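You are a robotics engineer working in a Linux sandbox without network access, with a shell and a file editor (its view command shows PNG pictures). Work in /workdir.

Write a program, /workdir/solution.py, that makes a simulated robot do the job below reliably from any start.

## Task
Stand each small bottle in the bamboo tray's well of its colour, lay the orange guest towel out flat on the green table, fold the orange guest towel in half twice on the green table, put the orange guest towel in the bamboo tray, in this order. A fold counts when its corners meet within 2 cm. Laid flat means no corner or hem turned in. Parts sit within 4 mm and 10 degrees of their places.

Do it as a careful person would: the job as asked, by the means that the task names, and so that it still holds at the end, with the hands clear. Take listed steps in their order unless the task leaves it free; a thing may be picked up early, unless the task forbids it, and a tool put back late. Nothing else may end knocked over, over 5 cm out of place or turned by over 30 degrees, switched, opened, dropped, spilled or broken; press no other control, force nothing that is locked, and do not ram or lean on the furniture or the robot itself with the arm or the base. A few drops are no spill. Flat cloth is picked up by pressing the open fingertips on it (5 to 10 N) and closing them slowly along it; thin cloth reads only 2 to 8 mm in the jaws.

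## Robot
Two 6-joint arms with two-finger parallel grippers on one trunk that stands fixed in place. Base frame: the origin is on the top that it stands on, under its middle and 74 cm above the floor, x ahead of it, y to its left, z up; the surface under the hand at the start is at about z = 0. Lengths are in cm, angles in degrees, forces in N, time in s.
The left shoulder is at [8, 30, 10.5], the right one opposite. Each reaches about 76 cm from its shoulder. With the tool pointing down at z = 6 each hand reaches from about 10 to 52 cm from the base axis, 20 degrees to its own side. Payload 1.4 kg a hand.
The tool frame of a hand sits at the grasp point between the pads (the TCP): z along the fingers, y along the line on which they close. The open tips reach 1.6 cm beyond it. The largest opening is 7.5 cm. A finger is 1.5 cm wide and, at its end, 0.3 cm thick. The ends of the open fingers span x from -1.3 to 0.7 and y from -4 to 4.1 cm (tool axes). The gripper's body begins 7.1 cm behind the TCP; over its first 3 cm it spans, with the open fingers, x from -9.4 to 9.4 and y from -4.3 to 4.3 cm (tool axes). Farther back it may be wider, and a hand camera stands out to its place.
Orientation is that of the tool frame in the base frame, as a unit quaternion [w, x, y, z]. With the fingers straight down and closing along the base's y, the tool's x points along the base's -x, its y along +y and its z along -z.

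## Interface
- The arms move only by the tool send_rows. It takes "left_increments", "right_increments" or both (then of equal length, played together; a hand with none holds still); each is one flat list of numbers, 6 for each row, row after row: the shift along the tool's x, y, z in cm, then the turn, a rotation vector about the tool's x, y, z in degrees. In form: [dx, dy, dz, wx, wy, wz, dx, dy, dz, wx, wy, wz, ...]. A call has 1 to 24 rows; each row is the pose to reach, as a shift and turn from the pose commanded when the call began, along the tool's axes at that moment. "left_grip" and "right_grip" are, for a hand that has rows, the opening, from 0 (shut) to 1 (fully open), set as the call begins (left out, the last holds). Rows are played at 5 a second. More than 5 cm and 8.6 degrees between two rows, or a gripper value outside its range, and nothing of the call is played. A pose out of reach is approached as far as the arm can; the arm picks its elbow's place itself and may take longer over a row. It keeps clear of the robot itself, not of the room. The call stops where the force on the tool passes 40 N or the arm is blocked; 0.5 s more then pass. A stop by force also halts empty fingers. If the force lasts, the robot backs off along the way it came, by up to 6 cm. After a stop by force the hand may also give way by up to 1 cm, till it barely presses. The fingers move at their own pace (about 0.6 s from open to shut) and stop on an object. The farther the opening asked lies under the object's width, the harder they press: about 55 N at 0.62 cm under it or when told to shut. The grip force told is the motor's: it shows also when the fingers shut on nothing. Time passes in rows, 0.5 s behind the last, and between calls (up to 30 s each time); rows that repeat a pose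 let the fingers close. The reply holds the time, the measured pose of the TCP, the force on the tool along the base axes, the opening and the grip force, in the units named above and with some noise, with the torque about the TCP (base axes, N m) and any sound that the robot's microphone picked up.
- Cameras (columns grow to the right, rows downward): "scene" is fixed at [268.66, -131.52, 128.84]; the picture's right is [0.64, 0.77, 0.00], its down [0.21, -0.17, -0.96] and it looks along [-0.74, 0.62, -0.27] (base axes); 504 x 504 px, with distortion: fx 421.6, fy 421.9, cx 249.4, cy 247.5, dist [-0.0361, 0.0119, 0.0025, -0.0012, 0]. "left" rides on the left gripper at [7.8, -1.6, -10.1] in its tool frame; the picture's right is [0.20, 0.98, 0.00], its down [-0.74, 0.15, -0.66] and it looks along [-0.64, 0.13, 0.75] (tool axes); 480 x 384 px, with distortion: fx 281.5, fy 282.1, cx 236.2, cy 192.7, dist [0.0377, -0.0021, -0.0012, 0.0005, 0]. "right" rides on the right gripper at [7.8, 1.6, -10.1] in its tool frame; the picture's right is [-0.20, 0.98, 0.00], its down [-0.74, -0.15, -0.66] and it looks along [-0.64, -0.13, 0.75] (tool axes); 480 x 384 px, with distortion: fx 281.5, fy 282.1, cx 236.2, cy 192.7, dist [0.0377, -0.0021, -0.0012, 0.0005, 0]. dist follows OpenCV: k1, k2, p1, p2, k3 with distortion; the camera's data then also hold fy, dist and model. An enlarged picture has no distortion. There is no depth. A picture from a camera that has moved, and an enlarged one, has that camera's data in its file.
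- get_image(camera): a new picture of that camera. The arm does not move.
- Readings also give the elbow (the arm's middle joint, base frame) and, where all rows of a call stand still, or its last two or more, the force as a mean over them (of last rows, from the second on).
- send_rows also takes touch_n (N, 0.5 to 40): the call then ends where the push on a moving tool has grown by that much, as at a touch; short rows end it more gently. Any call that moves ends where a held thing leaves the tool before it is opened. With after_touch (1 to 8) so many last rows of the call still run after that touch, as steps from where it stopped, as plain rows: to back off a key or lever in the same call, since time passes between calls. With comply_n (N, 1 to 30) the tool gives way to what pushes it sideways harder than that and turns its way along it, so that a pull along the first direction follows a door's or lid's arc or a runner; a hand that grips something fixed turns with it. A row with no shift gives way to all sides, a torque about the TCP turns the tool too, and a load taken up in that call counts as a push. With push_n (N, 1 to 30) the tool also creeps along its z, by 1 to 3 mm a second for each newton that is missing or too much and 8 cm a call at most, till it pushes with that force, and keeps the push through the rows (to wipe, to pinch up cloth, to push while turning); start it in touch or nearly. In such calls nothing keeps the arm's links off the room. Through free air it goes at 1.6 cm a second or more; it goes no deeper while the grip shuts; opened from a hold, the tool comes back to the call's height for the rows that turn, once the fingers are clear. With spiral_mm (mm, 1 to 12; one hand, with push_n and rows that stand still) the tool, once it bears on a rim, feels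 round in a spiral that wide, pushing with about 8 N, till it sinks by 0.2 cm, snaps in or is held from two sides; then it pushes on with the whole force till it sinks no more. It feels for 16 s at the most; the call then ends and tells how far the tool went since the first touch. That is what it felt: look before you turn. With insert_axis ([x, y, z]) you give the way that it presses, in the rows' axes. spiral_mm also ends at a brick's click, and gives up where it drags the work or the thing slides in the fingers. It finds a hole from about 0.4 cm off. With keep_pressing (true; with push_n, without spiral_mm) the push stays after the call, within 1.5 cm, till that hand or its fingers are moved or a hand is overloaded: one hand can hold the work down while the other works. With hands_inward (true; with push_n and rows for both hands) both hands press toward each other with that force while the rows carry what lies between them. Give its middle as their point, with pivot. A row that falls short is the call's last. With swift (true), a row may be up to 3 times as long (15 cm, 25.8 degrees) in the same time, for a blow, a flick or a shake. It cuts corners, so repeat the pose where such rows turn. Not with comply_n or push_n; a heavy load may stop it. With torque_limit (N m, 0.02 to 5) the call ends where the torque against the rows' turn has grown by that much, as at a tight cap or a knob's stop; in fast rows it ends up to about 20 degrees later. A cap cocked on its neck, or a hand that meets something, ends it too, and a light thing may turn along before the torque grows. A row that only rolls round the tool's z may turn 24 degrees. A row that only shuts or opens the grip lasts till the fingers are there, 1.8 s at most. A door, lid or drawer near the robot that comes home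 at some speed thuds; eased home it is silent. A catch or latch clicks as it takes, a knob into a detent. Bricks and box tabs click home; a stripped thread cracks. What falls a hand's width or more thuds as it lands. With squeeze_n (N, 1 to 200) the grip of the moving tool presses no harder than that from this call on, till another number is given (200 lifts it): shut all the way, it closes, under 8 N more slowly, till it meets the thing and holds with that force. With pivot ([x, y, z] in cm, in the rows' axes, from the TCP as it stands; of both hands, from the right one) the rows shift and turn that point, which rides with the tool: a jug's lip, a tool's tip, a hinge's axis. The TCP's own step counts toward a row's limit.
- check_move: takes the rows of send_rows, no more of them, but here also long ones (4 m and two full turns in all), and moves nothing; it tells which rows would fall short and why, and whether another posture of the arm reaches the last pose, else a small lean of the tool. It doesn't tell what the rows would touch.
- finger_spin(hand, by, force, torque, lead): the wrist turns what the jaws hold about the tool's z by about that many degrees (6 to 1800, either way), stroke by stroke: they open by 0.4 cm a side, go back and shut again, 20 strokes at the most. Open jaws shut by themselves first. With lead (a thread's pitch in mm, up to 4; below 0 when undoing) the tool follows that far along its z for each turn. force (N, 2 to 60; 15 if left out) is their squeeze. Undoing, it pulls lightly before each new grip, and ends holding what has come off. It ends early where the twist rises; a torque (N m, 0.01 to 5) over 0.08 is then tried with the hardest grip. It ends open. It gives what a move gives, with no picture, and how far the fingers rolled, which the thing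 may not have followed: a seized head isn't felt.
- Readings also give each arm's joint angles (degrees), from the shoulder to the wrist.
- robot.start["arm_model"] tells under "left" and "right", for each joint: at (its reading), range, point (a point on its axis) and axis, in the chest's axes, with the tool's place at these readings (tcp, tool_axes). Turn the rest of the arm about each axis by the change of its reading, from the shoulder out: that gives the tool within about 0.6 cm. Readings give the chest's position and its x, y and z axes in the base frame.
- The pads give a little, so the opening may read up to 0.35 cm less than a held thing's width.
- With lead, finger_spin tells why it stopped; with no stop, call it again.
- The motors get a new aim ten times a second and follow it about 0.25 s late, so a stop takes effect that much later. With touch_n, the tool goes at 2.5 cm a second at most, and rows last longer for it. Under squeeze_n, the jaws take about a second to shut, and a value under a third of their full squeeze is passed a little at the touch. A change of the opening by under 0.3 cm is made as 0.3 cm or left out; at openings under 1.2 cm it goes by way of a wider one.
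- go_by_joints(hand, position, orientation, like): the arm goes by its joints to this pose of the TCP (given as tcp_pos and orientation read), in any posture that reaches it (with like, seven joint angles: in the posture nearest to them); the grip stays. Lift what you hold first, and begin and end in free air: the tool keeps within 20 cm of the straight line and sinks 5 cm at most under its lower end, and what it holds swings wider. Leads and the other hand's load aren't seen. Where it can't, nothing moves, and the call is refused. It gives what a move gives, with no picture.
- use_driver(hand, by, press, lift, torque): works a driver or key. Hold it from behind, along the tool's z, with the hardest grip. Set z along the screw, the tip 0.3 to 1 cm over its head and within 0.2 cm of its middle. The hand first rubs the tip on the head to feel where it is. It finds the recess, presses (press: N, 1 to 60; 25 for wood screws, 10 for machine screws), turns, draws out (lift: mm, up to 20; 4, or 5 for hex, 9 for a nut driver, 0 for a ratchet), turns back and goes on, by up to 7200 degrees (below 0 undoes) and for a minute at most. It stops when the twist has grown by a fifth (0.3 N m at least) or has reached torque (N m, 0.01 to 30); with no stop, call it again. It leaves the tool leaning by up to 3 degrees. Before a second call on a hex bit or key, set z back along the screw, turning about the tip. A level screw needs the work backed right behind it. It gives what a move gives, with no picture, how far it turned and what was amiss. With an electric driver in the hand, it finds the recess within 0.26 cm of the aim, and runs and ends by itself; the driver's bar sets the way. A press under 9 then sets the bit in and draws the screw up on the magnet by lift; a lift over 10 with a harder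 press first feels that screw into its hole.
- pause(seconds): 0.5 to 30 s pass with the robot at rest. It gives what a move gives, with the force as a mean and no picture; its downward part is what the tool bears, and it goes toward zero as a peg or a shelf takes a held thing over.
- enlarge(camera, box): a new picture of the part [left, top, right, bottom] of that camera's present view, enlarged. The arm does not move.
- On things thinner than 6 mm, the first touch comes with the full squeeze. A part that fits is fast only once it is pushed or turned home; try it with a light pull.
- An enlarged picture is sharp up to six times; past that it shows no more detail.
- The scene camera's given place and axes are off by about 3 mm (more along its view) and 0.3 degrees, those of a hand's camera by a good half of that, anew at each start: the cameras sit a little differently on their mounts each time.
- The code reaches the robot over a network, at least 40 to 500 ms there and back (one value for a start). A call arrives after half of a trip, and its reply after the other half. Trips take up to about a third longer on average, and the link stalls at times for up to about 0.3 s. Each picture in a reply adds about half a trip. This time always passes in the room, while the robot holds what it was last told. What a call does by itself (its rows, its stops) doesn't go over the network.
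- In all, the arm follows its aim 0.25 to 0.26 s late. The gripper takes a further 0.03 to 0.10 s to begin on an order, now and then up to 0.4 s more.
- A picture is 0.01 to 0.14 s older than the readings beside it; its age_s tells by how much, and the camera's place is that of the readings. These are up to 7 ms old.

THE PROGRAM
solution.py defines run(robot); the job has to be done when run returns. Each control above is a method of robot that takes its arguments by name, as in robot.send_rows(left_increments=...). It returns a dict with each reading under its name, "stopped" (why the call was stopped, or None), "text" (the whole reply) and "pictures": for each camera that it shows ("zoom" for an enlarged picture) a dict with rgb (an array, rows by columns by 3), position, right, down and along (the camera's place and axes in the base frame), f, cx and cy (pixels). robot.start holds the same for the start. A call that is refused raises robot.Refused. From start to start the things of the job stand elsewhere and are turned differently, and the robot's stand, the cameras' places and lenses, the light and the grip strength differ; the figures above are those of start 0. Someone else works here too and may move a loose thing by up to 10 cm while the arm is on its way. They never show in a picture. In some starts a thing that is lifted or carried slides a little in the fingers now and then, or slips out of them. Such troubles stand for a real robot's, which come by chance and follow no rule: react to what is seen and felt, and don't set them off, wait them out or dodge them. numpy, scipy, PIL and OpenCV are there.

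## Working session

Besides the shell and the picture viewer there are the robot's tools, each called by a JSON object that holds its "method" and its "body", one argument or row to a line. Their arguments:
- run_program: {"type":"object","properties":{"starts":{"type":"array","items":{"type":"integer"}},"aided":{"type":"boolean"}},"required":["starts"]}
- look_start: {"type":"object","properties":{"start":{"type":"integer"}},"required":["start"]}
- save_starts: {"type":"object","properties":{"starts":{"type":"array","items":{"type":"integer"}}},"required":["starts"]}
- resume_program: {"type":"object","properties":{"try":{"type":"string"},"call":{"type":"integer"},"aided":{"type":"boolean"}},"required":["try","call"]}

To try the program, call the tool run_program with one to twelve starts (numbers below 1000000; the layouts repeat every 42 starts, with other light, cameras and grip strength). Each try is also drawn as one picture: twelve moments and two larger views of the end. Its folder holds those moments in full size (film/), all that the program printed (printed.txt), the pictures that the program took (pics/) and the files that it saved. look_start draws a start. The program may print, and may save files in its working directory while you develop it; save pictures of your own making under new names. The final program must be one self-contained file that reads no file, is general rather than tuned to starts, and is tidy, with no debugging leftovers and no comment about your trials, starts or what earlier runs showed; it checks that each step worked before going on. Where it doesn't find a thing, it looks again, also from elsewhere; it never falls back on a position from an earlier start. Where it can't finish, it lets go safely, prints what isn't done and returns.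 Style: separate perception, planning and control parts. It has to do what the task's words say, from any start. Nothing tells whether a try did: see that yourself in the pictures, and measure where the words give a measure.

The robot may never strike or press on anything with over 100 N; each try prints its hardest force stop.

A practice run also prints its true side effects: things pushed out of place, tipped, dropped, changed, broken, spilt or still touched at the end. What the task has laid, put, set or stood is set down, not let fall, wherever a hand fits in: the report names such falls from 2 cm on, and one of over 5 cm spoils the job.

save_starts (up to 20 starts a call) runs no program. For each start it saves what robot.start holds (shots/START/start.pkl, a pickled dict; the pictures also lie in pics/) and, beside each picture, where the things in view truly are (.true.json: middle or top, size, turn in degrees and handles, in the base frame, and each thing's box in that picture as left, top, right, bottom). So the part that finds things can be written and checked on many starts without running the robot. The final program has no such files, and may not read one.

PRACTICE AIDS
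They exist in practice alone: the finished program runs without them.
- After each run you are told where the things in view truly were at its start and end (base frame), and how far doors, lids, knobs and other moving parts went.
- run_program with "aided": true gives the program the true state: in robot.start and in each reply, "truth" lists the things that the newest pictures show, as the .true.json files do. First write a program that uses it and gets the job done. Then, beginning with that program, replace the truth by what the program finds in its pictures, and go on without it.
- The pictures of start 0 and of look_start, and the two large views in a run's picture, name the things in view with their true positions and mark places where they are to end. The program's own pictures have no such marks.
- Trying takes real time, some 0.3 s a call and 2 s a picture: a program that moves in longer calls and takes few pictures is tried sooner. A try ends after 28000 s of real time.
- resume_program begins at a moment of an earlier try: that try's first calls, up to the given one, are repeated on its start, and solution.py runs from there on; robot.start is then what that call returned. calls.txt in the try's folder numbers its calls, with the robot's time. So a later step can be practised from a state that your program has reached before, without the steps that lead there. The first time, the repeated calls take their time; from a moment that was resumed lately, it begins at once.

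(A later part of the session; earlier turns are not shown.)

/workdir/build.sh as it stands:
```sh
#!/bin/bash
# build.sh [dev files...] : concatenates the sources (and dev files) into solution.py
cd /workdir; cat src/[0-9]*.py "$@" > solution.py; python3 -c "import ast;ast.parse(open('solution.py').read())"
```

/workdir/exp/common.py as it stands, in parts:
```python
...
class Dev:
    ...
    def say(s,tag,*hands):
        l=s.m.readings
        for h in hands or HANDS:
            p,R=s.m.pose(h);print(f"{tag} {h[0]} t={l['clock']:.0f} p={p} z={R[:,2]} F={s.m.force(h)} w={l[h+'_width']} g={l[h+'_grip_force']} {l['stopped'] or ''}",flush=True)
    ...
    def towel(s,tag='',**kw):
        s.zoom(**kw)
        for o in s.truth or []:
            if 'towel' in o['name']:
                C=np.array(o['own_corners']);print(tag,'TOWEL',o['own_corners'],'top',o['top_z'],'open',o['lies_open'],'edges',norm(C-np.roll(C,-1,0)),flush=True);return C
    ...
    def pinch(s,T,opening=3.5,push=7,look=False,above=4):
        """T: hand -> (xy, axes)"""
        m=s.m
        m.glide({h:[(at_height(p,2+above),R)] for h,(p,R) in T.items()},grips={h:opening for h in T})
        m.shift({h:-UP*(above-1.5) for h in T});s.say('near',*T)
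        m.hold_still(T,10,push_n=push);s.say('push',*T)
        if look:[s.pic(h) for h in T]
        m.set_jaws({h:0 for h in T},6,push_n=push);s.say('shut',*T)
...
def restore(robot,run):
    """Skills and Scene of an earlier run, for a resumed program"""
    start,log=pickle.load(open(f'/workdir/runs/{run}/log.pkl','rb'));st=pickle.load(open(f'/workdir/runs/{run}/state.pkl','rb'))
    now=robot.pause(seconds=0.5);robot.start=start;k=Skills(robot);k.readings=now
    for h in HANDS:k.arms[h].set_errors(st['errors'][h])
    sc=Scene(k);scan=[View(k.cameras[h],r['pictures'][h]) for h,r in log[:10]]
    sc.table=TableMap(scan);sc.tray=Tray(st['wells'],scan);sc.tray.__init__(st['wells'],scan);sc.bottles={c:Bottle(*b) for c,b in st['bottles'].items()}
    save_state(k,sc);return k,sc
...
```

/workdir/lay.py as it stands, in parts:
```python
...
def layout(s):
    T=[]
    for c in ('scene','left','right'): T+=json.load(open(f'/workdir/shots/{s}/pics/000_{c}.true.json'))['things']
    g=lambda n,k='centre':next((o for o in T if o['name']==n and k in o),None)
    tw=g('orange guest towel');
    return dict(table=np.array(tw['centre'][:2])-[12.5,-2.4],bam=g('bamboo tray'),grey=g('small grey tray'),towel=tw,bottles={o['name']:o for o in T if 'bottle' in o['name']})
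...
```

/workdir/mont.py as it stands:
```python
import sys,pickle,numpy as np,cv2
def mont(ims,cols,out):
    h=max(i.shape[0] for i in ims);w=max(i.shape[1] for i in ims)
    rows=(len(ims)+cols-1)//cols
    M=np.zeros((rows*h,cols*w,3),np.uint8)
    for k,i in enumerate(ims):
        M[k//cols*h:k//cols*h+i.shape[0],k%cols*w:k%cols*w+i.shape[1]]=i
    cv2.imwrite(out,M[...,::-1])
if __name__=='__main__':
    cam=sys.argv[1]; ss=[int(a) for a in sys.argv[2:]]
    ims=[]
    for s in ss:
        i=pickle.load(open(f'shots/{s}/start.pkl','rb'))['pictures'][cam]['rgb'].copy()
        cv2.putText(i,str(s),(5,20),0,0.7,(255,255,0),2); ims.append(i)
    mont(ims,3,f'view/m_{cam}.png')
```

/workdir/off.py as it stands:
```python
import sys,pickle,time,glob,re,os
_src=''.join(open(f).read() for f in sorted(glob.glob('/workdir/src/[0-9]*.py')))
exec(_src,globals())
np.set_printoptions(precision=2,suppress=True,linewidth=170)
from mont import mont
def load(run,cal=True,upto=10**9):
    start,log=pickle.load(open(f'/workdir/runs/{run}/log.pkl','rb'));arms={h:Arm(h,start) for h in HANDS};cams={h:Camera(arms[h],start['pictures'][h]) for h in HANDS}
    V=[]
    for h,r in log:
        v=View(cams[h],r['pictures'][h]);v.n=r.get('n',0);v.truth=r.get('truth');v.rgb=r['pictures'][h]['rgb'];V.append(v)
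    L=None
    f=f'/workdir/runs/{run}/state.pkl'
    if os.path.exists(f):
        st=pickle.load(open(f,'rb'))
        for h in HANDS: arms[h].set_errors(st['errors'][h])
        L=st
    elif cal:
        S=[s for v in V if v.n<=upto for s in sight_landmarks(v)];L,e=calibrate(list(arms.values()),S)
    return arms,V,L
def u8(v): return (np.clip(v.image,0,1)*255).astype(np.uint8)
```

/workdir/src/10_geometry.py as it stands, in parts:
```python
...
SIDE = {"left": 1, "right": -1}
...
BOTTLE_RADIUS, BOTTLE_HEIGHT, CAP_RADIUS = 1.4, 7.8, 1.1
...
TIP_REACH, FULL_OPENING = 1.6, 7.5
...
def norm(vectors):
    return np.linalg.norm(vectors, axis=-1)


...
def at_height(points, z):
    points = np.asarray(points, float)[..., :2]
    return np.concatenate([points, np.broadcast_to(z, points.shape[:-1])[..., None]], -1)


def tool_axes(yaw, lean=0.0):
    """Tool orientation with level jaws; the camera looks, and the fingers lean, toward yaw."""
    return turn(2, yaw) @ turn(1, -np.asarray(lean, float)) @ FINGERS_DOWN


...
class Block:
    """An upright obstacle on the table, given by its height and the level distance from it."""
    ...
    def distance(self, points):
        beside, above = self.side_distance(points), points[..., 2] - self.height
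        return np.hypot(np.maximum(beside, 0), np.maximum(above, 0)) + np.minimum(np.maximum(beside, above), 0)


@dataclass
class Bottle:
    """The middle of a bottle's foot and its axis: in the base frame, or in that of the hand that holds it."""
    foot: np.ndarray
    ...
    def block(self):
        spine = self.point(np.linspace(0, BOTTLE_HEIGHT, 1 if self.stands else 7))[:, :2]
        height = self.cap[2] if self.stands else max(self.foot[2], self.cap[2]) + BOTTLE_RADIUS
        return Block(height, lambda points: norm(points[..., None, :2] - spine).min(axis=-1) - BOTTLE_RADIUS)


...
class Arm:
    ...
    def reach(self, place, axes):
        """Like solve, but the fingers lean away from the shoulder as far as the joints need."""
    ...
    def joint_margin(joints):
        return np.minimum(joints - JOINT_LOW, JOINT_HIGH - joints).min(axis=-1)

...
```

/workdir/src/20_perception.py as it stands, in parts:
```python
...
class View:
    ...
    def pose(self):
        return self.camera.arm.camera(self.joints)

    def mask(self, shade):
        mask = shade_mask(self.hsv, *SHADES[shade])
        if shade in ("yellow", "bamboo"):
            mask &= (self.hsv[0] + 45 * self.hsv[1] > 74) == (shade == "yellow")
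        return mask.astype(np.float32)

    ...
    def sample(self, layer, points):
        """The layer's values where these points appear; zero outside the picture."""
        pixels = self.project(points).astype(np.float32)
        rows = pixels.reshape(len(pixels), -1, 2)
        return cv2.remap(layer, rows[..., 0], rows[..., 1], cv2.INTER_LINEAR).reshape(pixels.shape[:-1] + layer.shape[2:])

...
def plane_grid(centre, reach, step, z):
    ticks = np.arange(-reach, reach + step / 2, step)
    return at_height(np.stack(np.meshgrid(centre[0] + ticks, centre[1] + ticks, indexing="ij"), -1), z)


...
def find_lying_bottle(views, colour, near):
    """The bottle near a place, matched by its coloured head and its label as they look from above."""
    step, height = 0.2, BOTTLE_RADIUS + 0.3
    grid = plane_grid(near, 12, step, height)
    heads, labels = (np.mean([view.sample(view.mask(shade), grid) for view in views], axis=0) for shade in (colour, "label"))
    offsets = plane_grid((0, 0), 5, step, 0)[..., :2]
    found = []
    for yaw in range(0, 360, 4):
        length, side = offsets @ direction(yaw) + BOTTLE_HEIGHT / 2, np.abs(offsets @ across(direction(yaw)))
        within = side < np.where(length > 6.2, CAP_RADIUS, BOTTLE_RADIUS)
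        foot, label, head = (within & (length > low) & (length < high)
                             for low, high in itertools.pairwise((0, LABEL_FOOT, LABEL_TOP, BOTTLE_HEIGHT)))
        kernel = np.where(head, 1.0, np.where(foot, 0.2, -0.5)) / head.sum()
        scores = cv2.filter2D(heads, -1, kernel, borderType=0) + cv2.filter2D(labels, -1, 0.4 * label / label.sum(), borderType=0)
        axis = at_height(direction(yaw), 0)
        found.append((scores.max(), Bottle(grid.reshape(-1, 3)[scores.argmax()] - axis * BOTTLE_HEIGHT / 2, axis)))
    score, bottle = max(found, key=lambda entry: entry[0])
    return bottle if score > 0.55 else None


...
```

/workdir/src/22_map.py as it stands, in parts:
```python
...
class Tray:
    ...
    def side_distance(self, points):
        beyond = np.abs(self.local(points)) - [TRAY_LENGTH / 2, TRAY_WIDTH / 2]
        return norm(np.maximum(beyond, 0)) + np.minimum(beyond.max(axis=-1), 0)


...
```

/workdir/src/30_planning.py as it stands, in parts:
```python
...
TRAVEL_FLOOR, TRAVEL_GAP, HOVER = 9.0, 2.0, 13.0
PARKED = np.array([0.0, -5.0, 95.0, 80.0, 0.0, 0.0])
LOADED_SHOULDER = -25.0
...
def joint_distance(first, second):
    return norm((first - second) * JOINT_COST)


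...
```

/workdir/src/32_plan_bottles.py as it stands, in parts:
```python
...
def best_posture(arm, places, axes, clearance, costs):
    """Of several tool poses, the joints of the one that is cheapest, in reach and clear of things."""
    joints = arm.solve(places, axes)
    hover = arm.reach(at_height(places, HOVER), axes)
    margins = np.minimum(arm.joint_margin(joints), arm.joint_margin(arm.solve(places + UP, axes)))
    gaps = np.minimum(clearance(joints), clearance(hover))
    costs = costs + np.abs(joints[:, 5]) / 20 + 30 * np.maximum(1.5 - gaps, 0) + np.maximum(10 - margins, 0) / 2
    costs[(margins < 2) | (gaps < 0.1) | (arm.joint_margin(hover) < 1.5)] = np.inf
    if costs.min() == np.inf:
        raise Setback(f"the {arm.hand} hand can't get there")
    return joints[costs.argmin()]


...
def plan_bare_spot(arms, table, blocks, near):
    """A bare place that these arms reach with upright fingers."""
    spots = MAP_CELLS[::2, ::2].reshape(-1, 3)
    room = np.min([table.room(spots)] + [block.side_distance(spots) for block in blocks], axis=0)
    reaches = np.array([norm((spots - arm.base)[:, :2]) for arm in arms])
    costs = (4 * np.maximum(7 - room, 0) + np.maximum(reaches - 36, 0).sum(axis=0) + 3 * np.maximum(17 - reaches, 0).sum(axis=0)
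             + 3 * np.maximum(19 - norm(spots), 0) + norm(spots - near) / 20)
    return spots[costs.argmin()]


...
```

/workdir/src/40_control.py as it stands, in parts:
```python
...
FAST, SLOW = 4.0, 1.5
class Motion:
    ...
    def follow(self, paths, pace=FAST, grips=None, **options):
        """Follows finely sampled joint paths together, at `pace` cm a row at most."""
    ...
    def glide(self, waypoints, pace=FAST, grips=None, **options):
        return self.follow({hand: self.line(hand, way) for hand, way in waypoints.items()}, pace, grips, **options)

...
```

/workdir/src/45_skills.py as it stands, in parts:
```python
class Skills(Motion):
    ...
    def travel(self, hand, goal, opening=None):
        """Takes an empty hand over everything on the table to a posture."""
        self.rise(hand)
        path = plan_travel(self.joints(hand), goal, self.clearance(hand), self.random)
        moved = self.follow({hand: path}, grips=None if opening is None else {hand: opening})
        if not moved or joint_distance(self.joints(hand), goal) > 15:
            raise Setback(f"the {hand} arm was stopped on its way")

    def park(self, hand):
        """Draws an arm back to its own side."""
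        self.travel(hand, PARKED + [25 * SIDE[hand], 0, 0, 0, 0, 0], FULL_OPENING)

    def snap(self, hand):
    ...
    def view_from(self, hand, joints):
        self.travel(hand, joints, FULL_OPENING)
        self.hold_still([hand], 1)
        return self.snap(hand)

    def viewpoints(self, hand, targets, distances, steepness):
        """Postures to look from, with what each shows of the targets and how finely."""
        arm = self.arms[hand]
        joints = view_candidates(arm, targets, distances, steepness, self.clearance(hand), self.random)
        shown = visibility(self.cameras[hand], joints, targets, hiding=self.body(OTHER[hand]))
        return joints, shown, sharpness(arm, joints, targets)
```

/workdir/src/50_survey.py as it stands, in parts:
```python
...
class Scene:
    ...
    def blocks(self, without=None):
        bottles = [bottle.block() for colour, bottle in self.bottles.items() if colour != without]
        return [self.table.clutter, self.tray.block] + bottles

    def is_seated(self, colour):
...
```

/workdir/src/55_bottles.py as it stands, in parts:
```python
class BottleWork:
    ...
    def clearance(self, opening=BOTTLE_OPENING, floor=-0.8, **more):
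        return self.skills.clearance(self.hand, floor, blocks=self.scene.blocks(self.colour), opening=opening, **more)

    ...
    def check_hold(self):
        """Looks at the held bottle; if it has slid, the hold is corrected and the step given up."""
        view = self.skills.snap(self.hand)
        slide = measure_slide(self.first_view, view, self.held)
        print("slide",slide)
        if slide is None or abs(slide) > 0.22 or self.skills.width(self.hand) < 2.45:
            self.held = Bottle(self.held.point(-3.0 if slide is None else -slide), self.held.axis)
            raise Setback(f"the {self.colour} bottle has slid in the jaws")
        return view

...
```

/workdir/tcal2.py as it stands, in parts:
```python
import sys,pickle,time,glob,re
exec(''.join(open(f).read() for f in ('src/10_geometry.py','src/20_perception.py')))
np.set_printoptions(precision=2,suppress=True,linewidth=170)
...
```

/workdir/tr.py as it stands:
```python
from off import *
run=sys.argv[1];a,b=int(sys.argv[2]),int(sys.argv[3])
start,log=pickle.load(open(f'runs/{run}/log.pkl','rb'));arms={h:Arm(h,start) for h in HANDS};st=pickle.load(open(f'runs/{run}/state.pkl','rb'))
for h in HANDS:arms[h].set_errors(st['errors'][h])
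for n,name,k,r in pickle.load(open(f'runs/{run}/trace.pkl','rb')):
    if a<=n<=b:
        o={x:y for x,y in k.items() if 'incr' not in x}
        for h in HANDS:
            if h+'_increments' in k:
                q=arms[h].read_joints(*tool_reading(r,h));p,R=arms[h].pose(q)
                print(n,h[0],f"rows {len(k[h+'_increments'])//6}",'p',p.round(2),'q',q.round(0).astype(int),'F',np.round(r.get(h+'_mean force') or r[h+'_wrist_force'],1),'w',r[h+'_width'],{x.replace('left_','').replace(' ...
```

```bash
cd /workdir && python3 - <<'E'
from lay import *
import collections
print(collections.Counter(tuple(layout(s)['table'].round(1)) for s in range(42)))
E
python3 lay.py
```

```text
Counter({(np.float64(28.0), np.float64(-5.0)): 20, (np.float64(28.0), np.float64(15.0)): 6, (np.float64(23.0), np.float64(-5.0)): 3, (np.float64(28.0), np.float64(-15.0)): 3, (np.float64(28.0), np.float64(5.0)): 2, (np.float64(28.0), np.float64(0.0)): 2, (np.float64(23.0), np.float64(20.0)): 2, (np.float64(23.0), np.float64(-10.0)): 1, (np.float64(18.0), np.float64(-5.0)): 1, (np.float64(28.0), np.float64(-10.0)): 1, (np.float64(23.0), np.float64(5.0)): 1})
```

View /workdir/view/m.png

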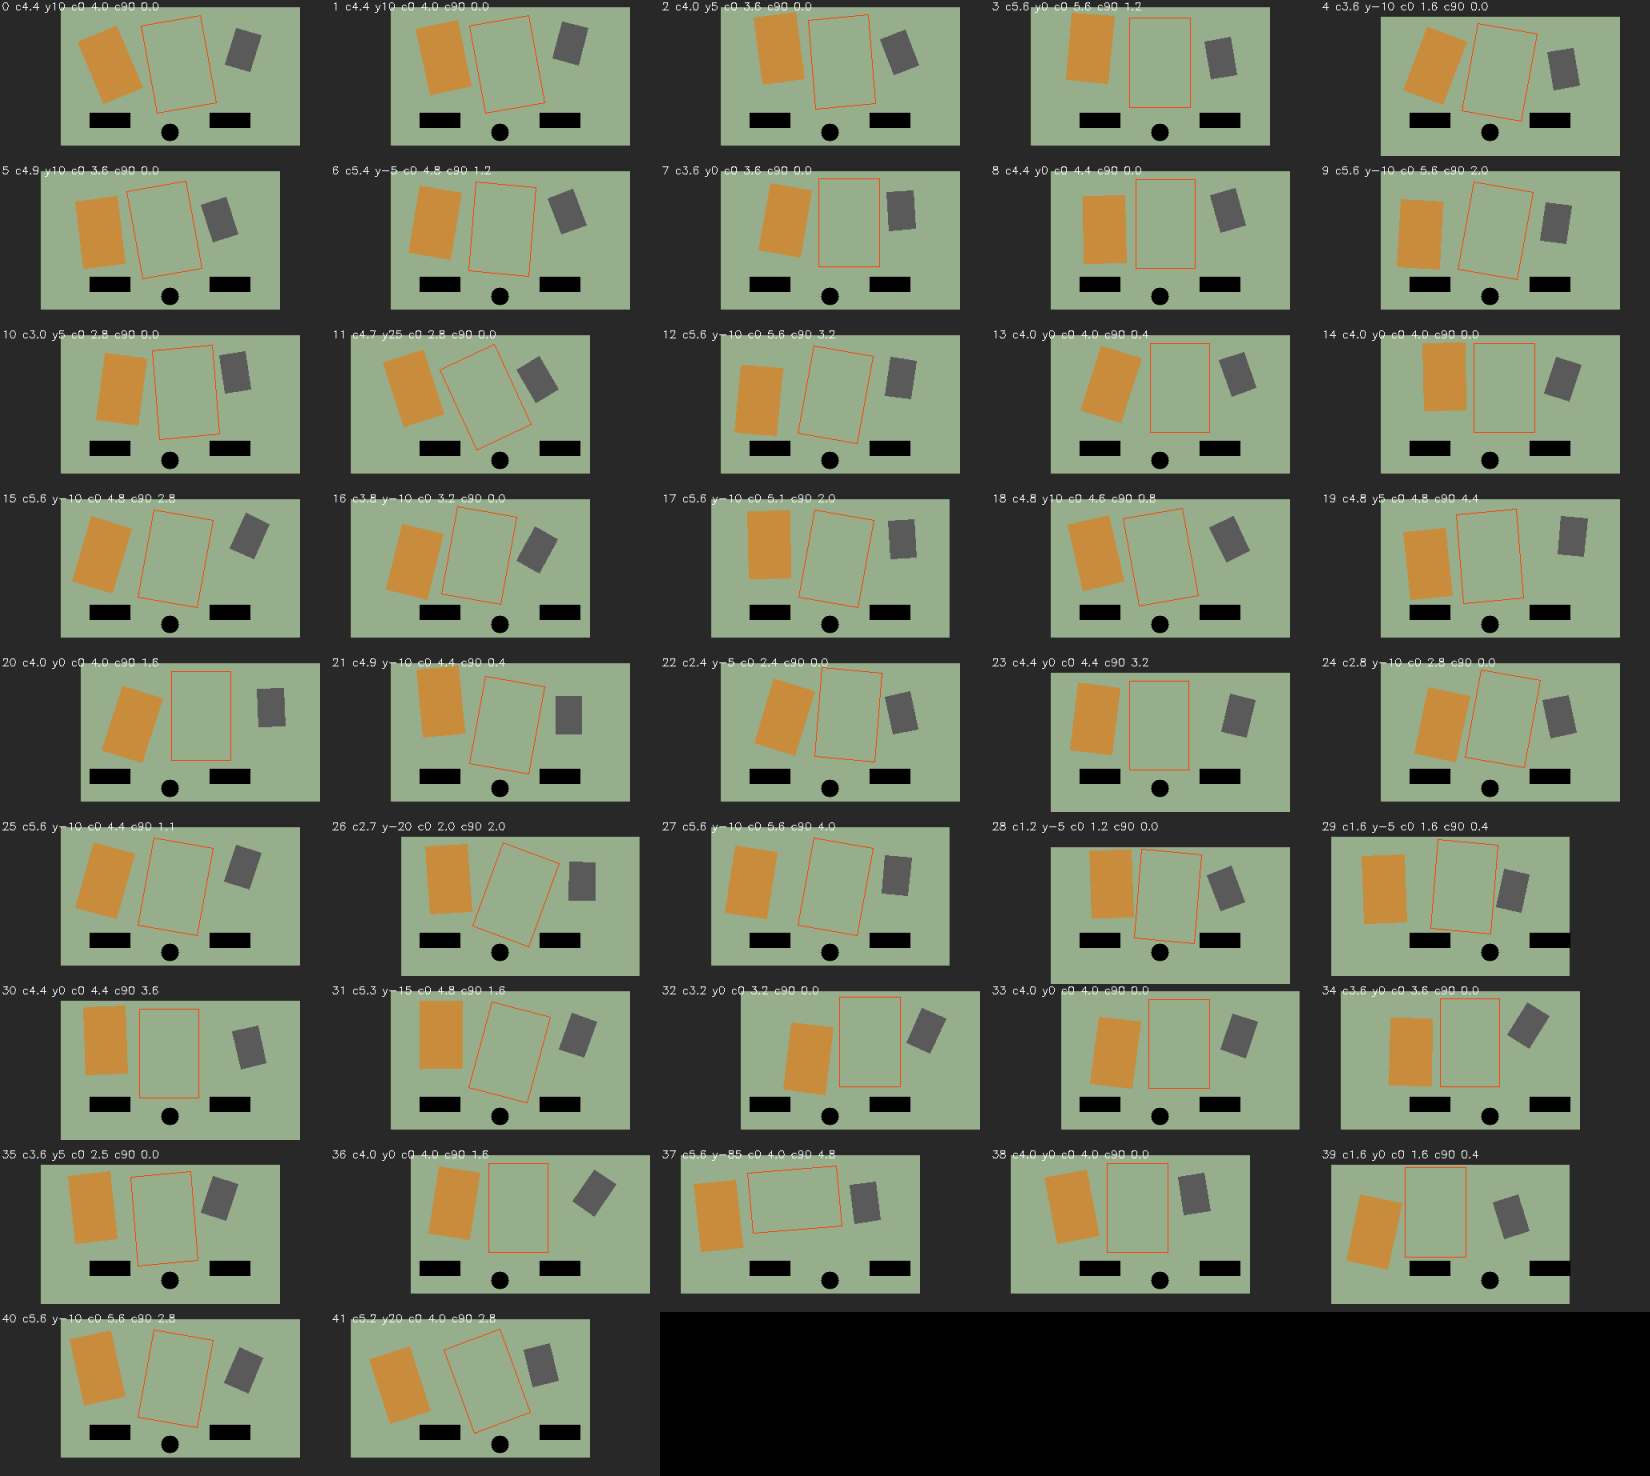

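```bash
cd /workdir && python3 - <<'E'
import re
def sub(f,a,b,n=1):
    s=open(f).read();assert s.count(a)>=1,(f,a);open(f,'w').write(s.replace(a,b))
sub('src/10_geometry.py','''        return np.hypot(np.maximum(beside, 0), np.maximum(above, 0)) + np.minimum(np.maximum(beside, above), 0)
''','''        return np.hypot(np.maximum(beside, 0), np.maximum(above, 0)) + np.minimum(np.maximum(beside, above), 0)

    def without(self, other, margin):
        """This block, less what lies within a margin of another."""
        return Block(self.height, lambda points: np.maximum(self.side_distance(points), margin - other.side_distance(points)))
''')
sub('src/50_survey.py','''        return [self.table.clutter, self.tray.block] + bottles
''','''        clutter = self.table.clutter
        if without is not None and not self.bottles[without].stands:
            clutter = clutter.without(self.bottles[without].block(), 5.5)
        return [clutter, self.tray.block] + bottles
''')
sub('src/20_perception.py','step, height = 0.2, BOTTLE_RADIUS + 0.3','step, height = 0.2, BOTTLE_RADIUS + 0.5')
sub('src/32_plan_bottles.py','''np.maximum(10 - margins, 0) / 2
''','''np.maximum(10 - margins, 0) / 2
    costs += np.maximum(LOADED_SHOULDER - hover[:, 1], 0)
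''')
sub('src/32_plan_bottles.py','''3 * np.maximum(17 - reaches, 0).sum(axis=0)
             + 3 * np.maximum(19 - norm(spots), 0)''','''3 * np.maximum(22 - reaches, 0).sum(axis=0)
             + 3 * np.maximum(21 - norm(spots), 0)''')
sub('src/45_skills.py','''        self.travel(hand, PARKED + [25 * SIDE[hand], 0, 0, 0, 0, 0], FULL_OPENING)
''','''        goal = PARKED + [25 * SIDE[hand], 0, 0, 0, 0, 0]
        try:
            self.travel(hand, goal, FULL_OPENING)
        except Setback:
            self.unfold(hand)
            self.travel(hand, goal, FULL_OPENING)

    def unfold(self, hand):
        """Frees an arm that has come too close to the robot: up, and away from its shoulder."""
        arm, joints = self.arms[hand], self.joints(hand)
        tries = joints + self.random.normal(size=(300, 6)) * 12
        tries = tries[(arm.joint_margin(tries) > 2) & (arm.pose(tries)[0][:, 2] > self.pose(hand)[0][2])]
        gaps = self.clearance(hand, 0.0)(np.linspace(joints, tries, 5)[1:]).sum(axis=0)
        if len(tries):
            self.follow({hand: np.linspace(joints, tries[gaps.argmax()], 12)}, SLOW)
''')
sub('src/55_bottles.py','''        print("slide",slide)
''','')
E
python3 tr.py 023_start1 0 2000 | tail -12; cat runs/023_start1/printed.txt | tail; cat runs/023_start39/printed.txt | tail
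```

```text
560 l rows 4 p [18.66  0.62  2.1 ] q [-73  42  78  79   6 -13] F [-0.9 -1.8  7.1] w 2.66 {'grip': 0.0} 
562 l rows 5 p [18.98  0.51  5.51] q [-72  39  74  84   7 -13] F [ 0.   0.2 -0.9] w 2.66  
563 l rows 16 p [15.11 13.62  8.29] q [-15 -48 158  46 -65 -62] F [-0.5  0.5 -0.3] w 2.07  
564 l rows 4 p [14.9  13.32  6.52] q [-16 -49 163  38 -65 -59] F [1.2 0.9 0.6] w 2.07  
565 l rows 3 p [15.2  13.39  5.73] q [-15 -47 165  36 -66 -60] F [-2.3  2.  10.7] w 2.07  
566 l rows 3 p [15.21 13.38  5.77] q [-15 -47 165  36 -66 -60] F [-0.4 -0.2  0.1] w 4.77 {'grip': 0.64} 
567 l rows 4 p [14.96 13.39 13.  ] q [-16 -50 149  55 -66 -61] F [ 0.5 -0.6 -1.3] w 4.77  
568 l rows 20 p [15.3  13.52 13.13] q [-15 -49 148  55 -65 -60] F [-0.3 -1.  -0.8] w 7.48 {'grip': 1.0} 
569 l rows 3 p [15.3  13.52 13.14] q [-15 -49 148  55 -65 -60] F [-0.6 -0.7 -0.7] w 7.48 {'grip': 1.0} 
570 l rows 20 p [15.3  13.52 13.14] q [-15 -49 148  55 -65 -60] F [-0.5 -0.4 -0.5] w 7.48 {'grip': 1.0} 
571 l rows 3 p [15.3  13.52 13.14] q [-15 -49 148  55 -65 -60] F [-0.7 -0.6 -0.6] w 7.48 {'grip': 1.0} 
572 l rows 20 p [15.31 13.52 13.15] q [-15 -49 148  55 -65 -60] F [-1.4 -0.8 -1.1] w 7.48 {'grip': 1.0} 
STOPPED 229 stopped in row 6 (right hand): the held thing left the tool; the commanded pose is now the
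yellow Bottle(foot=array([20.53,  2.94,  1.7 ]), axis=array([-0.17, -0.98,  0.  ])) 297
Trying again: the right hand can't get there.
STOPPED 366 stopped in row 8 (left hand): the held thing left the tool; the commanded pose is now the 
Trying again: the yellow bottle did not get there.
Trying again: the right hand can't get there.
Trying again: the right hand can't get there.
Trying again: the left arm was stopped on its way.
Trying again: the left arm was stopped on its way.
FAILED 572 Setback('the left arm was stopped on its way') ['run:1492', 'persist:1082', 'recover:1398', 'free_hands:1395', 'park:1055', 'travel:1051']
slide 0.0
in 365
yellow Bottle(foot=array([34.21,  0.62,  1.7 ]), axis=array([-0.56,  0.83,  0.  ])) 439
Trying again: the right hand can't get there.
Trying again: the right hand can't get there.
Trying again: the right hand can't get there.
Trying again: the right hand can't get there.
Trying again: the right hand can't get there.
Trying again: the right hand can't get there.
FAILED 820 Setback("the right hand can't get there") ['run:1492', 'persist:1083', '<lambda>:1492', 'bring:1376', 'pick_with_either:1367', 'pick:1234', 'plan_bottle_grip:856', 'best_posture:843']
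```

```bash
cd /workdir && cat > t12.py <<'E'
from off import *
arms,V,L=load(sys.argv[1])
def ortho(v,c,reach=20,step=.1,z=0):
    g=plane_grid(c,reach,step,z)[::-1,::-1]
    return (np.clip(v.sample(v.image,g),0,1)*255).astype(np.uint8)
c=np.array(eval(sys.argv[2]));ims=[]
for v in V[:10]:
    if v.sample(v.mask('towel'),plane_grid(c,8,1,2)).mean()>.5:
        ims.append(ortho(v,c,z=2));ims.append(cv2.resize(u8(v),(501,401)))
ims=[cv2.copyMakeBorder(i,0,0,0,501-i.shape[1],0) for i in ims]
mont(ims,4,'view/m.png')
E
python3 t12.py 021_start17 "(40.5,-2.4)"; cat exp/e1.py exp/e3.py
```

```text
def run(robot):
    d=Dev(robot);m=d.m
    d.goq({h:REST for h in HANDS})
    C=d.towel('start')
    p=C[2,:2]+[-2.5,0.6]
    m.glide({'left':[(at_height(p,12),tool_axes(-35))]})
    d.pinch({'left':(p,tool_axes(-35))},above=7,look=True)
    m.glide({'left':[(np.array([42,0,25.]),None),(np.array([32,0,56.]),None)]},pace=3);d.say('up','left')
    robot.pause(seconds=1);d.towel('hang',c=(33,0,28))
    for a in (0,):
        d.pic('right')
def run(robot):
    d=Dev(robot);m=d.m
    A=np.array
    d.goq({'right':A([40,-5,95,85,0,0.])})
    p=A([24.6,13.8])+direction(-45)*2.9;R=tool_axes(-40)
    q=m.arms['right'].reach(at_height(p,8),R);print(q,m.arms['right'].clearance(q,neighbour=m.arms['left'].all_spheres(m.joints('left'),0),opening=3.5))
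    d.goq({'right':q})
    d.pinch({'right':(p,R)},look=True)
    m.glide({'right':[(at_height(p,14),None),(A([30,-5,30.]),tool_axes(0)),(A([42,-17,45.]),tool_axes(45))],'left':[(A([44,14.7,14.]),None),(A([44,12,30.]),tool_axes(0)),(A([42,6,45.]),tool_axes(35))]},pace=3)
    d.say('up');d.towel('up',c=(33,0,22))
    for i in range(3):
        m.shift({'left':A([0,.5,0]),'right':A([0,-.5,0])});m.hold_still(HANDS);d.say('wide')
    d.towel('up',c=(33,0,22))
```

View /workdir/view/m.png

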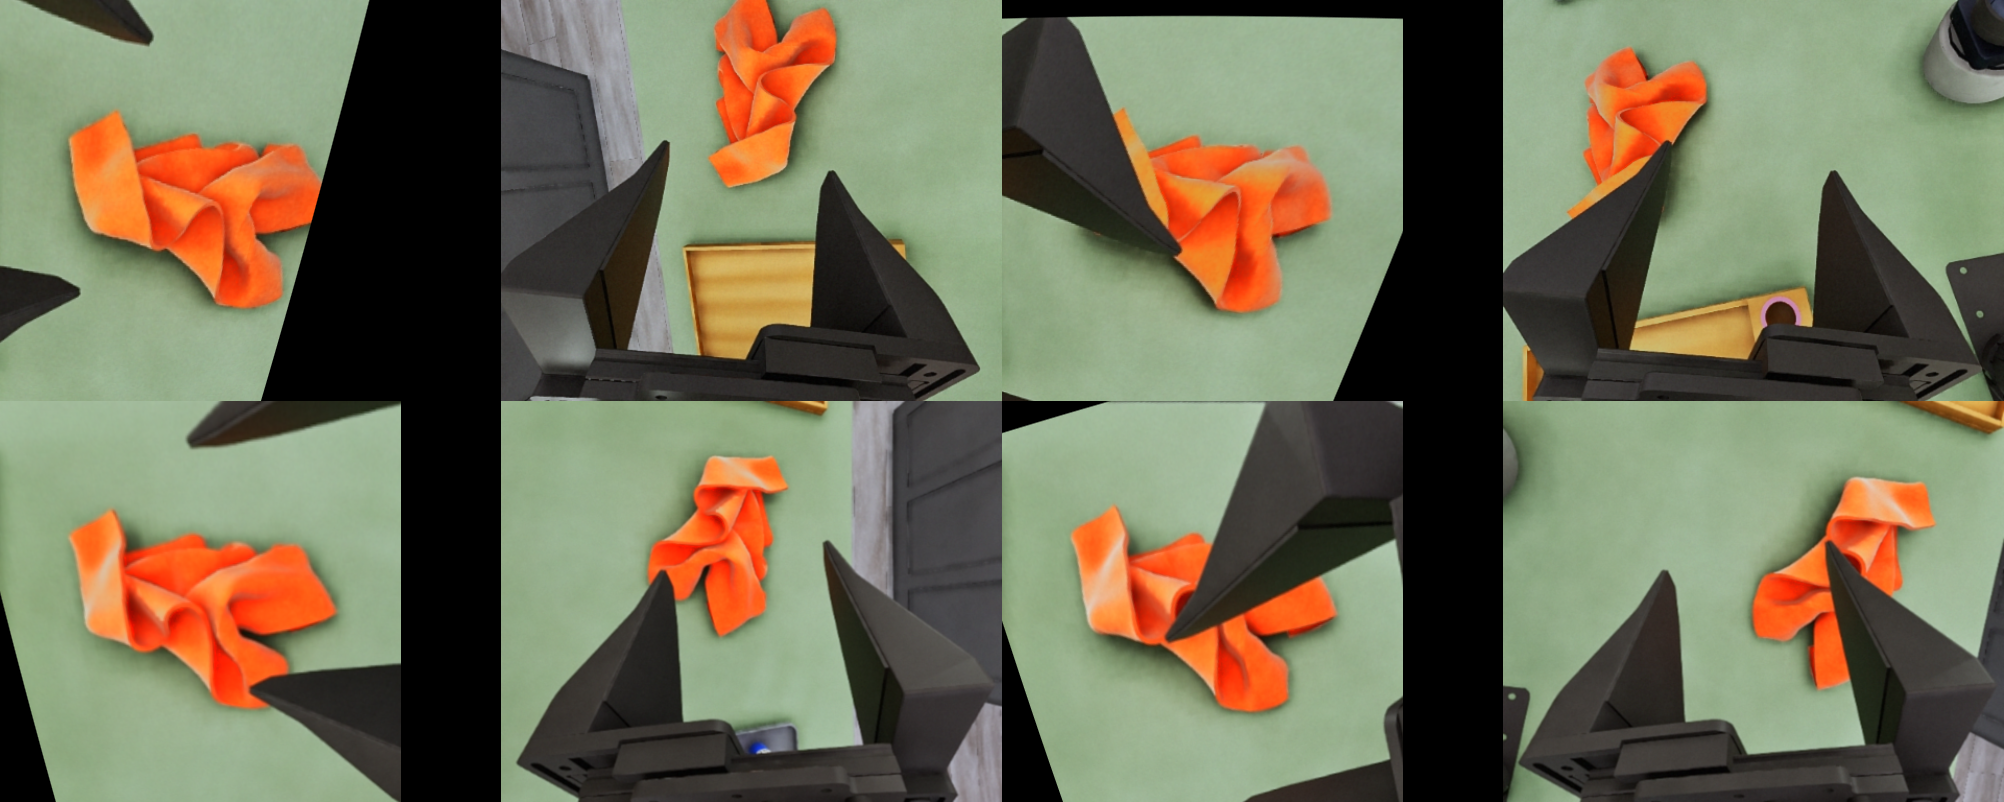

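```bash
cd /workdir && cat > exp/tw.py <<'E'

import glob
A=np.array
CAL={17:'021_start17',26:'021_start26',32:'021_start32',14:'023_start14',1:'023_start1',39:'023_start39',3:'020_start3',8:'020_start8'}
def boot(robot,n=None):
    """Skills, Scene, Dev with a calibration saved earlier for the same start (n: for resumed programs)"""
    if n is None:
        for n,run in CAL.items():
            st=pickle.load(open(f'/workdir/shots/{n}/start.pkl','rb'))
            if abs(st['pictures']['left']['f']-robot.start['pictures']['left']['f'])<1e-6 and abs(st['pictures']['right']['cx']-robot.start['pictures']['right']['cx'])<1e-6: break
        else: raise Exception('no calibration')
    k,sc=restore(robot,CAL[n]);d=Dev(robot,k);d.n=n
    return k,sc,d
def over(k,h,c,dist=(38,55),spread=(22,15)):
    T=at_height(A(c)[:2]+np.mgrid[-1:2,-1:2].reshape(2,-1).T*spread,0)
    J,shown,f=k.viewpoints(h,T,dist,55)
    return k.view_from(h,J[(shown.sum(1)+f.min(1)*2-joint_distance(J,k.joints(h))/300).argmax()])
def grab(k,d,T,opening=3.5,push=7,look=False):
    """T: hand -> (xy, yaw)"""
    P={}
    for h,(p,yaw) in T.items():
        arm=k.arms[h];q=arm.reach(at_height(p,3.0),tool_axes(yaw));R=arm.pose(q)[1]
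        if k.pose(h)[0][2]>9 and norm(k.pose(h)[0][:2]-p[:2])>8: k.travel(h,arm.reach(at_height(p,HOVER),R),opening)
        P[h]=(p,R)
    d.pinch(P,opening,push,look,above=5)
E
cat > exp/e8.py <<'E'
@guarded
def run(robot):
    k,sc,d=boot(robot)
    k.park('right')
    C=d.towel('start');yc=C[2,1]-8.5
    grab(k,d,{'left':(C[2,:2]+[-2.5,0.6],-35)})
    k.glide({'left':[(A([44,yc+3,25.]),None),(A([46,yc,54.]),tool_axes(0))]},pace=3);d.say('up','left')
    d.towel('hang',c=(40,yc,28))
    k.glide({'left':[(A([42,yc+2,46.]),None),(A([14,yc+14,18.]),None)]},pace=2);d.say('laid','left')
    C=d.towel('laid',c=(33,yc,8))
    over(k,'right',(36,yc+4),spread=(15,10));print('n',robot.n)
E
./build.sh exp/common.py exp/tw.py exp/e8.py
```

```text
(no output)
```

{"method": "run_program", "body": {
  "starts": [17,14,3,8],
  "aided": true
}}

```text
start 17: the program ran to its end; ended at 32 s after 16 calls; force stops 0; side effects: guest towel is still touched; picture: runs/024_start17/film.png
truly, at the start (base frame, cm): bamboo tray middle [39.7, 30.5, 1.3], turned 91.0 degrees; small hand cream bottle middle [39.3, -33.1, 4.3], turned 93.0 degrees; small bath foam bottle middle [48.9, -38.8, 4.3], turned 93.0 degrees; small shower gel bottle middle [45.5, -32.8, 4.3], turned 93.0 degrees; small sun lotion bottle middle [36.5, -39.5, 4.3], turned 93.0 degrees; small pillow mist bottle middle [42.7, -39.1, 4.3], turned 93.0 degrees; orange guest towel middle [40.5, -2.4, 2.0], its own corners [[37.7, -11.3, 0.3], [45.3, 0.7, 0.3], [49.2, 5.9, 2.8], [32.4, -10.0, 0.3]], 27% lying open; green table top [28.0, 0.0, 0.0], turned 90.0 degrees; bamboo tray top [42.4, 30.6, 0.6], turned 91.0 degrees; small grey tray middle [42.6, -36.0, 0.7], turned 93.0 degrees
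truly, at the end (base frame, cm): bamboo tray middle [39.7, 30.5, 1.3], turned 91.0 degrees; small hand cream bottle middle [39.3, -33.1, 4.3], turned 93.0 degrees; small bath foam bottle middle [48.9, -38.8, 4.3], turned 93.0 degrees; small shower gel bottle middle [45.5, -32.8, 4.3], turned 93.0 degrees; small sun lotion bottle middle [36.5, -39.5, 4.3], turned 93.0 degrees; small pillow mist bottle middle [42.7, -39.1, 4.3], turned 93.0 degrees; orange guest towel middle [28.9, 4.0, 3.6], its own corners [[46.7, -7.1, 0.7], [27.8, 17.1, 0.3], [16.6, 11.5, 20.9], [36.2, 3.5, 0.3]], 35% lying open; green table top [28.0, 0.0, 0.0], turned 90.0 degrees; bamboo tray top [42.4, 30.6, 0.6], turned 91.0 degrees; small grey tray middle [42.6, -36.0, 0.7], turned 93.0 degrees
start TOWEL [[37.7, -11.3, 0.3], [45.3, 0.7, 0.3], [49.2, 5.9, 2.8], [32.4, -10.0, 0.3]] top 6.8 open 0.27 edges [14.2   6.96 23.27  5.46]
near l t=9 p=[46.73  6.57  3.44] z=[ 0.11 -0.06 -0.99] F=[ 1.8 -0.8  0.5] w=3.5 g=0.0 
push l t=12 p=[46.71  6.56  2.22] z=[ 0.1  -0.05 -0.99] F=[ 0.29 -0.22  4.77] w=3.5 g=0.0 
shut l t=15 p=[46.54  6.25  2.18] z=[ 0.1  -0.07 -0.99] F=[-0.82 -0.19  8.17] w=0.4 g=54.2 
up l t=20 p=[46.04 -2.82 52.82] z=[ 0.77 -0.63  0.09] F=[-2.4  1.7 -4.9] w=0.37 g=53.6 
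hang TOWEL [[47.9, -9.6, 2.8], [52.0, -0.1, 29.2], [47.5, -2.6, 54.7], [48.1, 2.0, 14.1]] top 54.7 open 0.12 edges [28.36 26.01 40.86 16.2 ]
laid l t=27 p=[14.85 10.78 18.9 ] z=[ 0.78 -0.62  0.1 ] F=[ 2.1  0.5 -0.1] w=0.37 g=53.8 
laid TOWEL [[46.7, -7.1, 0.7], [27.8, 17.1, 0.3], [16.6, 11.5, 20.7], [36.2, 3.5, 0.3]] top 20.7 open 0.35 edges [30.71 23.94 29.4  14.93]
n 16

start 14: the program ran to its end; ended at 34 s after 16 calls; force stops 0; side effects: guest towel is still touched; picture: runs/024_start14/film.png
truly, at the start (base frame, cm): bamboo tray middle [41.9, 22.9, 1.3], turned 91.0 degrees; small hand cream bottle middle [38.6, -32.3, 4.3], turned 72.0 degrees; small bath foam bottle middle [45.5, -41.1, 4.3], turned 72.0 degrees; small shower gel bottle middle [44.5, -34.2, 4.3], turned 72.0 degrees; small sun lotion bottle middle [33.7, -37.2, 4.3], turned 72.0 degrees; small pillow mist bottle middle [39.6, -39.1, 4.3], turned 72.0 degrees; orange guest towel middle [40.5, -7.4, 2.0], its own corners [[37.7, -16.3, 0.3], [45.3, -4.3, 0.3], [49.2, 0.9, 2.8], [32.4, -15.0, 0.3]], 27% lying open; green table top [28.0, -5.0, 0.0], turned 90.0 degrees; bamboo tray top [44.6, 23.0, 0.6], turned 91.0 degrees; small grey tray middle [40.6, -36.2, 0.7], turned 72.0 degrees
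truly, at the end (base frame, cm): bamboo tray middle [41.9, 22.9, 1.3], turned 91.0 degrees; small hand cream bottle middle [38.6, -32.3, 4.3], turned 72.0 degrees; small bath foam bottle middle [45.5, -41.1, 4.3], turned 72.0 degrees; small shower gel bottle middle [44.5, -34.2, 4.3], turned 72.0 degrees; small sun lotion bottle middle [33.7, -37.2, 4.3], turned 72.0 degrees; small pillow mist bottle middle [39.6, -39.1, 4.3], turned 72.0 degrees; orange guest towel middle [26.6, 0.1, 4.2], its own corners [[44.8, -8.1, 0.7], [20.2, 9.7, 0.3], [17.3, 5.3, 22.1], [42.7, -5.6, 3.2]], 29% lying open; green table top [28.0, -5.0, 0.0], turned 90.0 degrees; bamboo tray top [44.6, 23.0, 0.6], turned 91.0 degrees; small grey tray middle [40.6, -36.2, 0.7], turned 72.0 degrees
start TOWEL [[37.7, -16.3, 0.3], [45.3, -4.3, 0.3], [49.2, 0.9, 2.8], [32.4, -15.0, 0.3]] top 6.8 open 0.27 edges [14.2   6.96 23.27  5.46]
near l t=10 p=[46.77  1.47  3.33] z=[ 0.18 -0.13 -0.97] F=[ 4.2 -4.1  0.7] w=3.51 g=0.3 
push l t=13 p=[46.98  1.36  2.12] z=[ 0.18 -0.13 -0.97] F=[-1.19  0.79  4.54] w=3.51 g=0.0 
shut l t=16 p=[46.86  1.    2.11] z=[ 0.18 -0.15 -0.97] F=[-1.36  0.27  9.1 ] w=0.55 g=31.8 
up l t=21 p=[46.14 -8.09 52.68] z=[ 0.72 -0.67  0.15] F=[-3.2  1.3 -3. ] w=0.35 g=50.6 
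hang TOWEL [[45.4, -9.6, 3.7], [50.5, -8.6, 28.0], [47.8, -8.3, 54.8], [51.8, -8.9, 13.9]] top 54.8 open 0.09 edges [24.85 26.94 41.1  12.06]
laid l t=28 p=[15.63  5.43 19.66] z=[ 0.73 -0.67  0.15] F=[0.6 1.2 1.1] w=0.35 g=51.6 
laid TOWEL [[44.8, -8.1, 0.7], [20.2, 9.7, 0.3], [17.3, 5.3, 22.1], [42.7, -5.6, 3.2]] top 22.1 open 0.28 edges [30.37 22.43 33.48  4.11]
n 16

start 3: the program ran to its end; ended at 27 s after 12 calls; force stops 0; side effects: guest towel is still touched; picture: runs/024_start3/film.png
truly, at the start (base frame, cm): bamboo tray middle [42.1, 35.1, 1.3], turned 85.0 degrees; small hand cream bottle middle [33.5, -27.5, 4.3], turned 100.0 degrees; small bath foam bottle middle [43.7, -32.1, 4.3], turned 100.0 degrees; small shower gel bottle middle [39.6, -26.5, 4.3], turned 100.0 degrees; small sun lotion bottle middle [31.5, -34.2, 4.3], turned 100.0 degrees; small pillow mist bottle middle [37.6, -33.1, 4.3], turned 100.0 degrees; orange guest towel middle [40.5, 2.6, 2.0], its own corners [[37.7, -6.3, 0.3], [45.3, 5.7, 0.3], [49.2, 10.9, 2.8], [32.4, -5.0, 0.3]], 27% lying open; bamboo tray top [44.8, 34.9, 0.6], turned 85.0 degrees; small grey tray middle [37.1, -30.1, 0.7], turned 100.0 degrees; rosehip tea tin middle [25.4, 36.0, -26.6], turned 90.0 degrees; sugar lumps carton middle [25.4, 43.9, -25.0], turned 90.0 degrees
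truly, at the end (base frame, cm): bamboo tray middle [42.1, 35.1, 1.3], turned 85.0 degrees; small hand cream bottle middle [33.5, -27.5, 4.3], turned 100.0 degrees; small bath foam bottle middle [43.7, -32.1, 4.3], turned 100.0 degrees; small shower gel bottle middle [39.6, -26.5, 4.3], turned 100.0 degrees; small sun lotion bottle middle [31.5, -34.2, 4.3], turned 100.0 degrees; small pillow mist bottle middle [37.6, -33.1, 4.3], turned 100.0 degrees; orange guest towel middle [35.0, 7.1, 9.7], its own corners [[48.0, 0.9, 0.3], [36.8, 7.2, 8.8], [29.7, 10.7, 34.2], [46.2, 8.4, 3.5]], 20% lying open; bamboo tray top [44.8, 34.9, 0.6], turned 85.0 degrees; small grey tray middle [37.1, -30.1, 0.7], turned 100.0 degrees
start TOWEL [[37.7, -6.3, 0.3], [45.3, 5.7, 0.3], [49.2, 10.9, 2.8], [32.4, -5.0, 0.3]] top 6.8 open 0.27 edges [14.2   6.96 23.27  5.46]
near l t=9 p=[46.64 11.46  3.56] z=[ 0.05 -0.02 -1.  ] F=[ 3.9 -1.9  0.6] w=3.51 g=0.1 
push l t=11 p=[46.65 11.45  2.26] z=[ 0.05 -0.01 -1.  ] F=[ 2.17 -0.65  5.25] w=3.48 g=0.0 
shut l t=18 p=[46.56 11.39  2.17] z=[ 0.05 -0.03 -1.  ] F=[-0.47 -0.1   8.09] w=0.6 g=10.1 
up l t=23 p=[45.99  2.04 52.93] z=[ 0.82 -0.57  0.03] F=[-1.7  1.3 -3.8] w=0.54 g=5.7 
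hang TOWEL [[45.7, -2.2, 3.0], [49.9, 3.3, 29.0], [47.0, 2.4, 55.2], [47.0, 5.3, 14.5]] top 55.2 open 0.09 edges [26.91 26.38 40.8  13.79]
FAILED 11 Setback('a move was refused: row 11 steps farther than a row can; nothing moved') ['run:1532', 'glide:1009', 'follow:992', 'play:971']

start 8: the program ran to its end; ended at 38 s after 16 calls; force stops 0; side effects: guest towel is still touched; picture: runs/024_start8/film.png
truly, at the start (base frame, cm): bamboo tray middle [33.5, 27.9, 1.3], turned 91.0 degrees; small hand cream bottle middle [39.2, -31.8, 4.3], turned 106.0 degrees; small bath foam bottle middle [49.9, -35.2, 4.3], turned 106.0 degrees; small shower gel bottle middle [45.2, -30.1, 4.3], turned 106.0 degrees; small sun lotion bottle middle [38.0, -38.6, 4.3], turned 106.0 degrees; small pillow mist bottle middle [43.9, -36.9, 4.3], turned 106.0 degrees; orange guest towel middle [40.5, -7.4, 2.0], its own corners [[37.7, -16.3, 0.3], [45.3, -4.3, 0.3], [49.2, 0.9, 2.8], [32.4, -15.0, 0.3]], 27% lying open; green table top [28.0, -5.0, 0.0], turned 90.0 degrees; bamboo tray top [36.2, 27.9, 0.6], turned 91.0 degrees; small grey tray middle [43.1, -33.9, 0.7], turned 106.0 degrees
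truly, at the end (base frame, cm): bamboo tray middle [33.5, 27.9, 1.3], turned 91.0 degrees; small hand cream bottle middle [39.2, -31.8, 4.3], turned 106.0 degrees; small bath foam bottle middle [49.9, -35.2, 4.3], turned 106.0 degrees; small shower gel bottle middle [45.2, -30.1, 4.3], turned 106.0 degrees; small sun lotion bottle middle [38.0, -38.6, 4.3], turned 106.0 degrees; small pillow mist bottle middle [43.9, -36.9, 4.3], turned 106.0 degrees; orange guest towel middle [30.4, -2.5, 3.7], its own corners [[47.6, -6.5, 0.3], [18.3, 4.3, 0.3], [18.8, 2.9, 20.8], [33.8, -12.9, 0.3]], 44% lying open; green table top [28.0, -5.0, 0.0], turned 90.0 degrees; bamboo tray top [36.2, 27.9, 0.6], turned 91.0 degrees; small grey tray middle [43.1, -33.9, 0.7], turned 106.0 degrees
start TOWEL [[37.7, -16.3, 0.3], [45.3, -4.3, 0.3], [49.2, 0.9, 2.8], [32.4, -15.0, 0.3]] top 6.8 open 0.27 edges [14.2   6.96 23.27  5.46]
near l t=12 p=[46.54  1.52  3.44] z=[ 0.18 -0.12 -0.98] F=[ 4.4 -2.8  2.2] w=3.51 g=0.0 
push l t=15 p=[46.61  1.47  2.54] z=[ 0.17 -0.12 -0.98] F=[ 0.83 -0.62  5.76] w=3.51 g=0.1 
shut l t=18 p=[46.73  1.5   2.83] z=[ 0.18 -0.13 -0.98] F=[-1.27  1.17  9.26] w=0.3 g=53.6 
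up l t=23 p=[46.26 -7.87 52.8 ] z=[ 0.72 -0.68  0.16] F=[ 1.8 -1.   2.4] w=0.3 g=54.5 
hang TOWEL [[49.4, -7.6, 1.6], [51.0, -7.4, 27.7], [48.8, -10.9, 53.4], [40.7, -12.0, 12.6]] top 53.4 open 0.11 edges [26.15 26.03 41.61 14.7 ]
laid l t=31 p=[15.95  5.4  20.  ] z=[ 0.72 -0.67  0.16] F=[0.4 1.  0.5] w=0.3 g=54.1 
laid TOWEL [[47.6, -6.5, 0.3], [18.3, 4.3, 0.3], [18.8, 2.9, 20.9], [33.8, -12.9, 0.3]] top 20.9 open 0.44 edges [31.23 20.65 29.98 15.21]
n 16
```

```bash
cd /workdir; ls runs | tail -4; ls runs/024_start17/pics
```

```text
024_start14
024_start17
024_start3
024_start8
000_left.json
000_left.png
000_right.json
000_right.png
000_scene.json
000_scene.png
003_zoom.json
003_zoom.png
013_zoom.json
013_zoom.png
017_zoom.json
017_zoom.png
020_right.json
020_right.png
```

```bash
cd /workdir && cat > pm.py <<'E'
"""pm.py 'glob' ... : montage of run pictures"""
import sys,glob,cv2,numpy as np
from mont import mont
a=sys.argv[1:];cols=4;h=380
while a[0].startswith('-'):
    o=a.pop(0)
    if o[1]=='c':cols=int(o[2:])
    if o[1]=='h':h=int(o[2:])
ims=[]
for g in a:
    for f in sorted(glob.glob('runs/'+g)):
        if not f.endswith('png'):continue
        i=cv2.imread(f)[...,::-1];i=cv2.resize(i,None,fx=h/i.shape[0],fy=h/i.shape[0],interpolation=cv2.INTER_AREA)
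        i=cv2.copyMakeBorder(i,0,0,0,max(0,int(h*1.25)-i.shape[1]),0)[:,:int(h*1.25)].copy();p=f.split('/')
        cv2.putText(i,p[1][:3]+' '+p[1].split('start')[1]+' '+p[-1][:-4],(4,14),0,.5,(255,255,0),1);ims.append(i)
mont(ims,cols,'view/m.png');print(len(ims))
E
python3 pm.py -c3 '024_start17/pics/0[12]*' '024_start14/pics/0[12]*' '024_start8/pics/0[12]*'
```

```text
9
```

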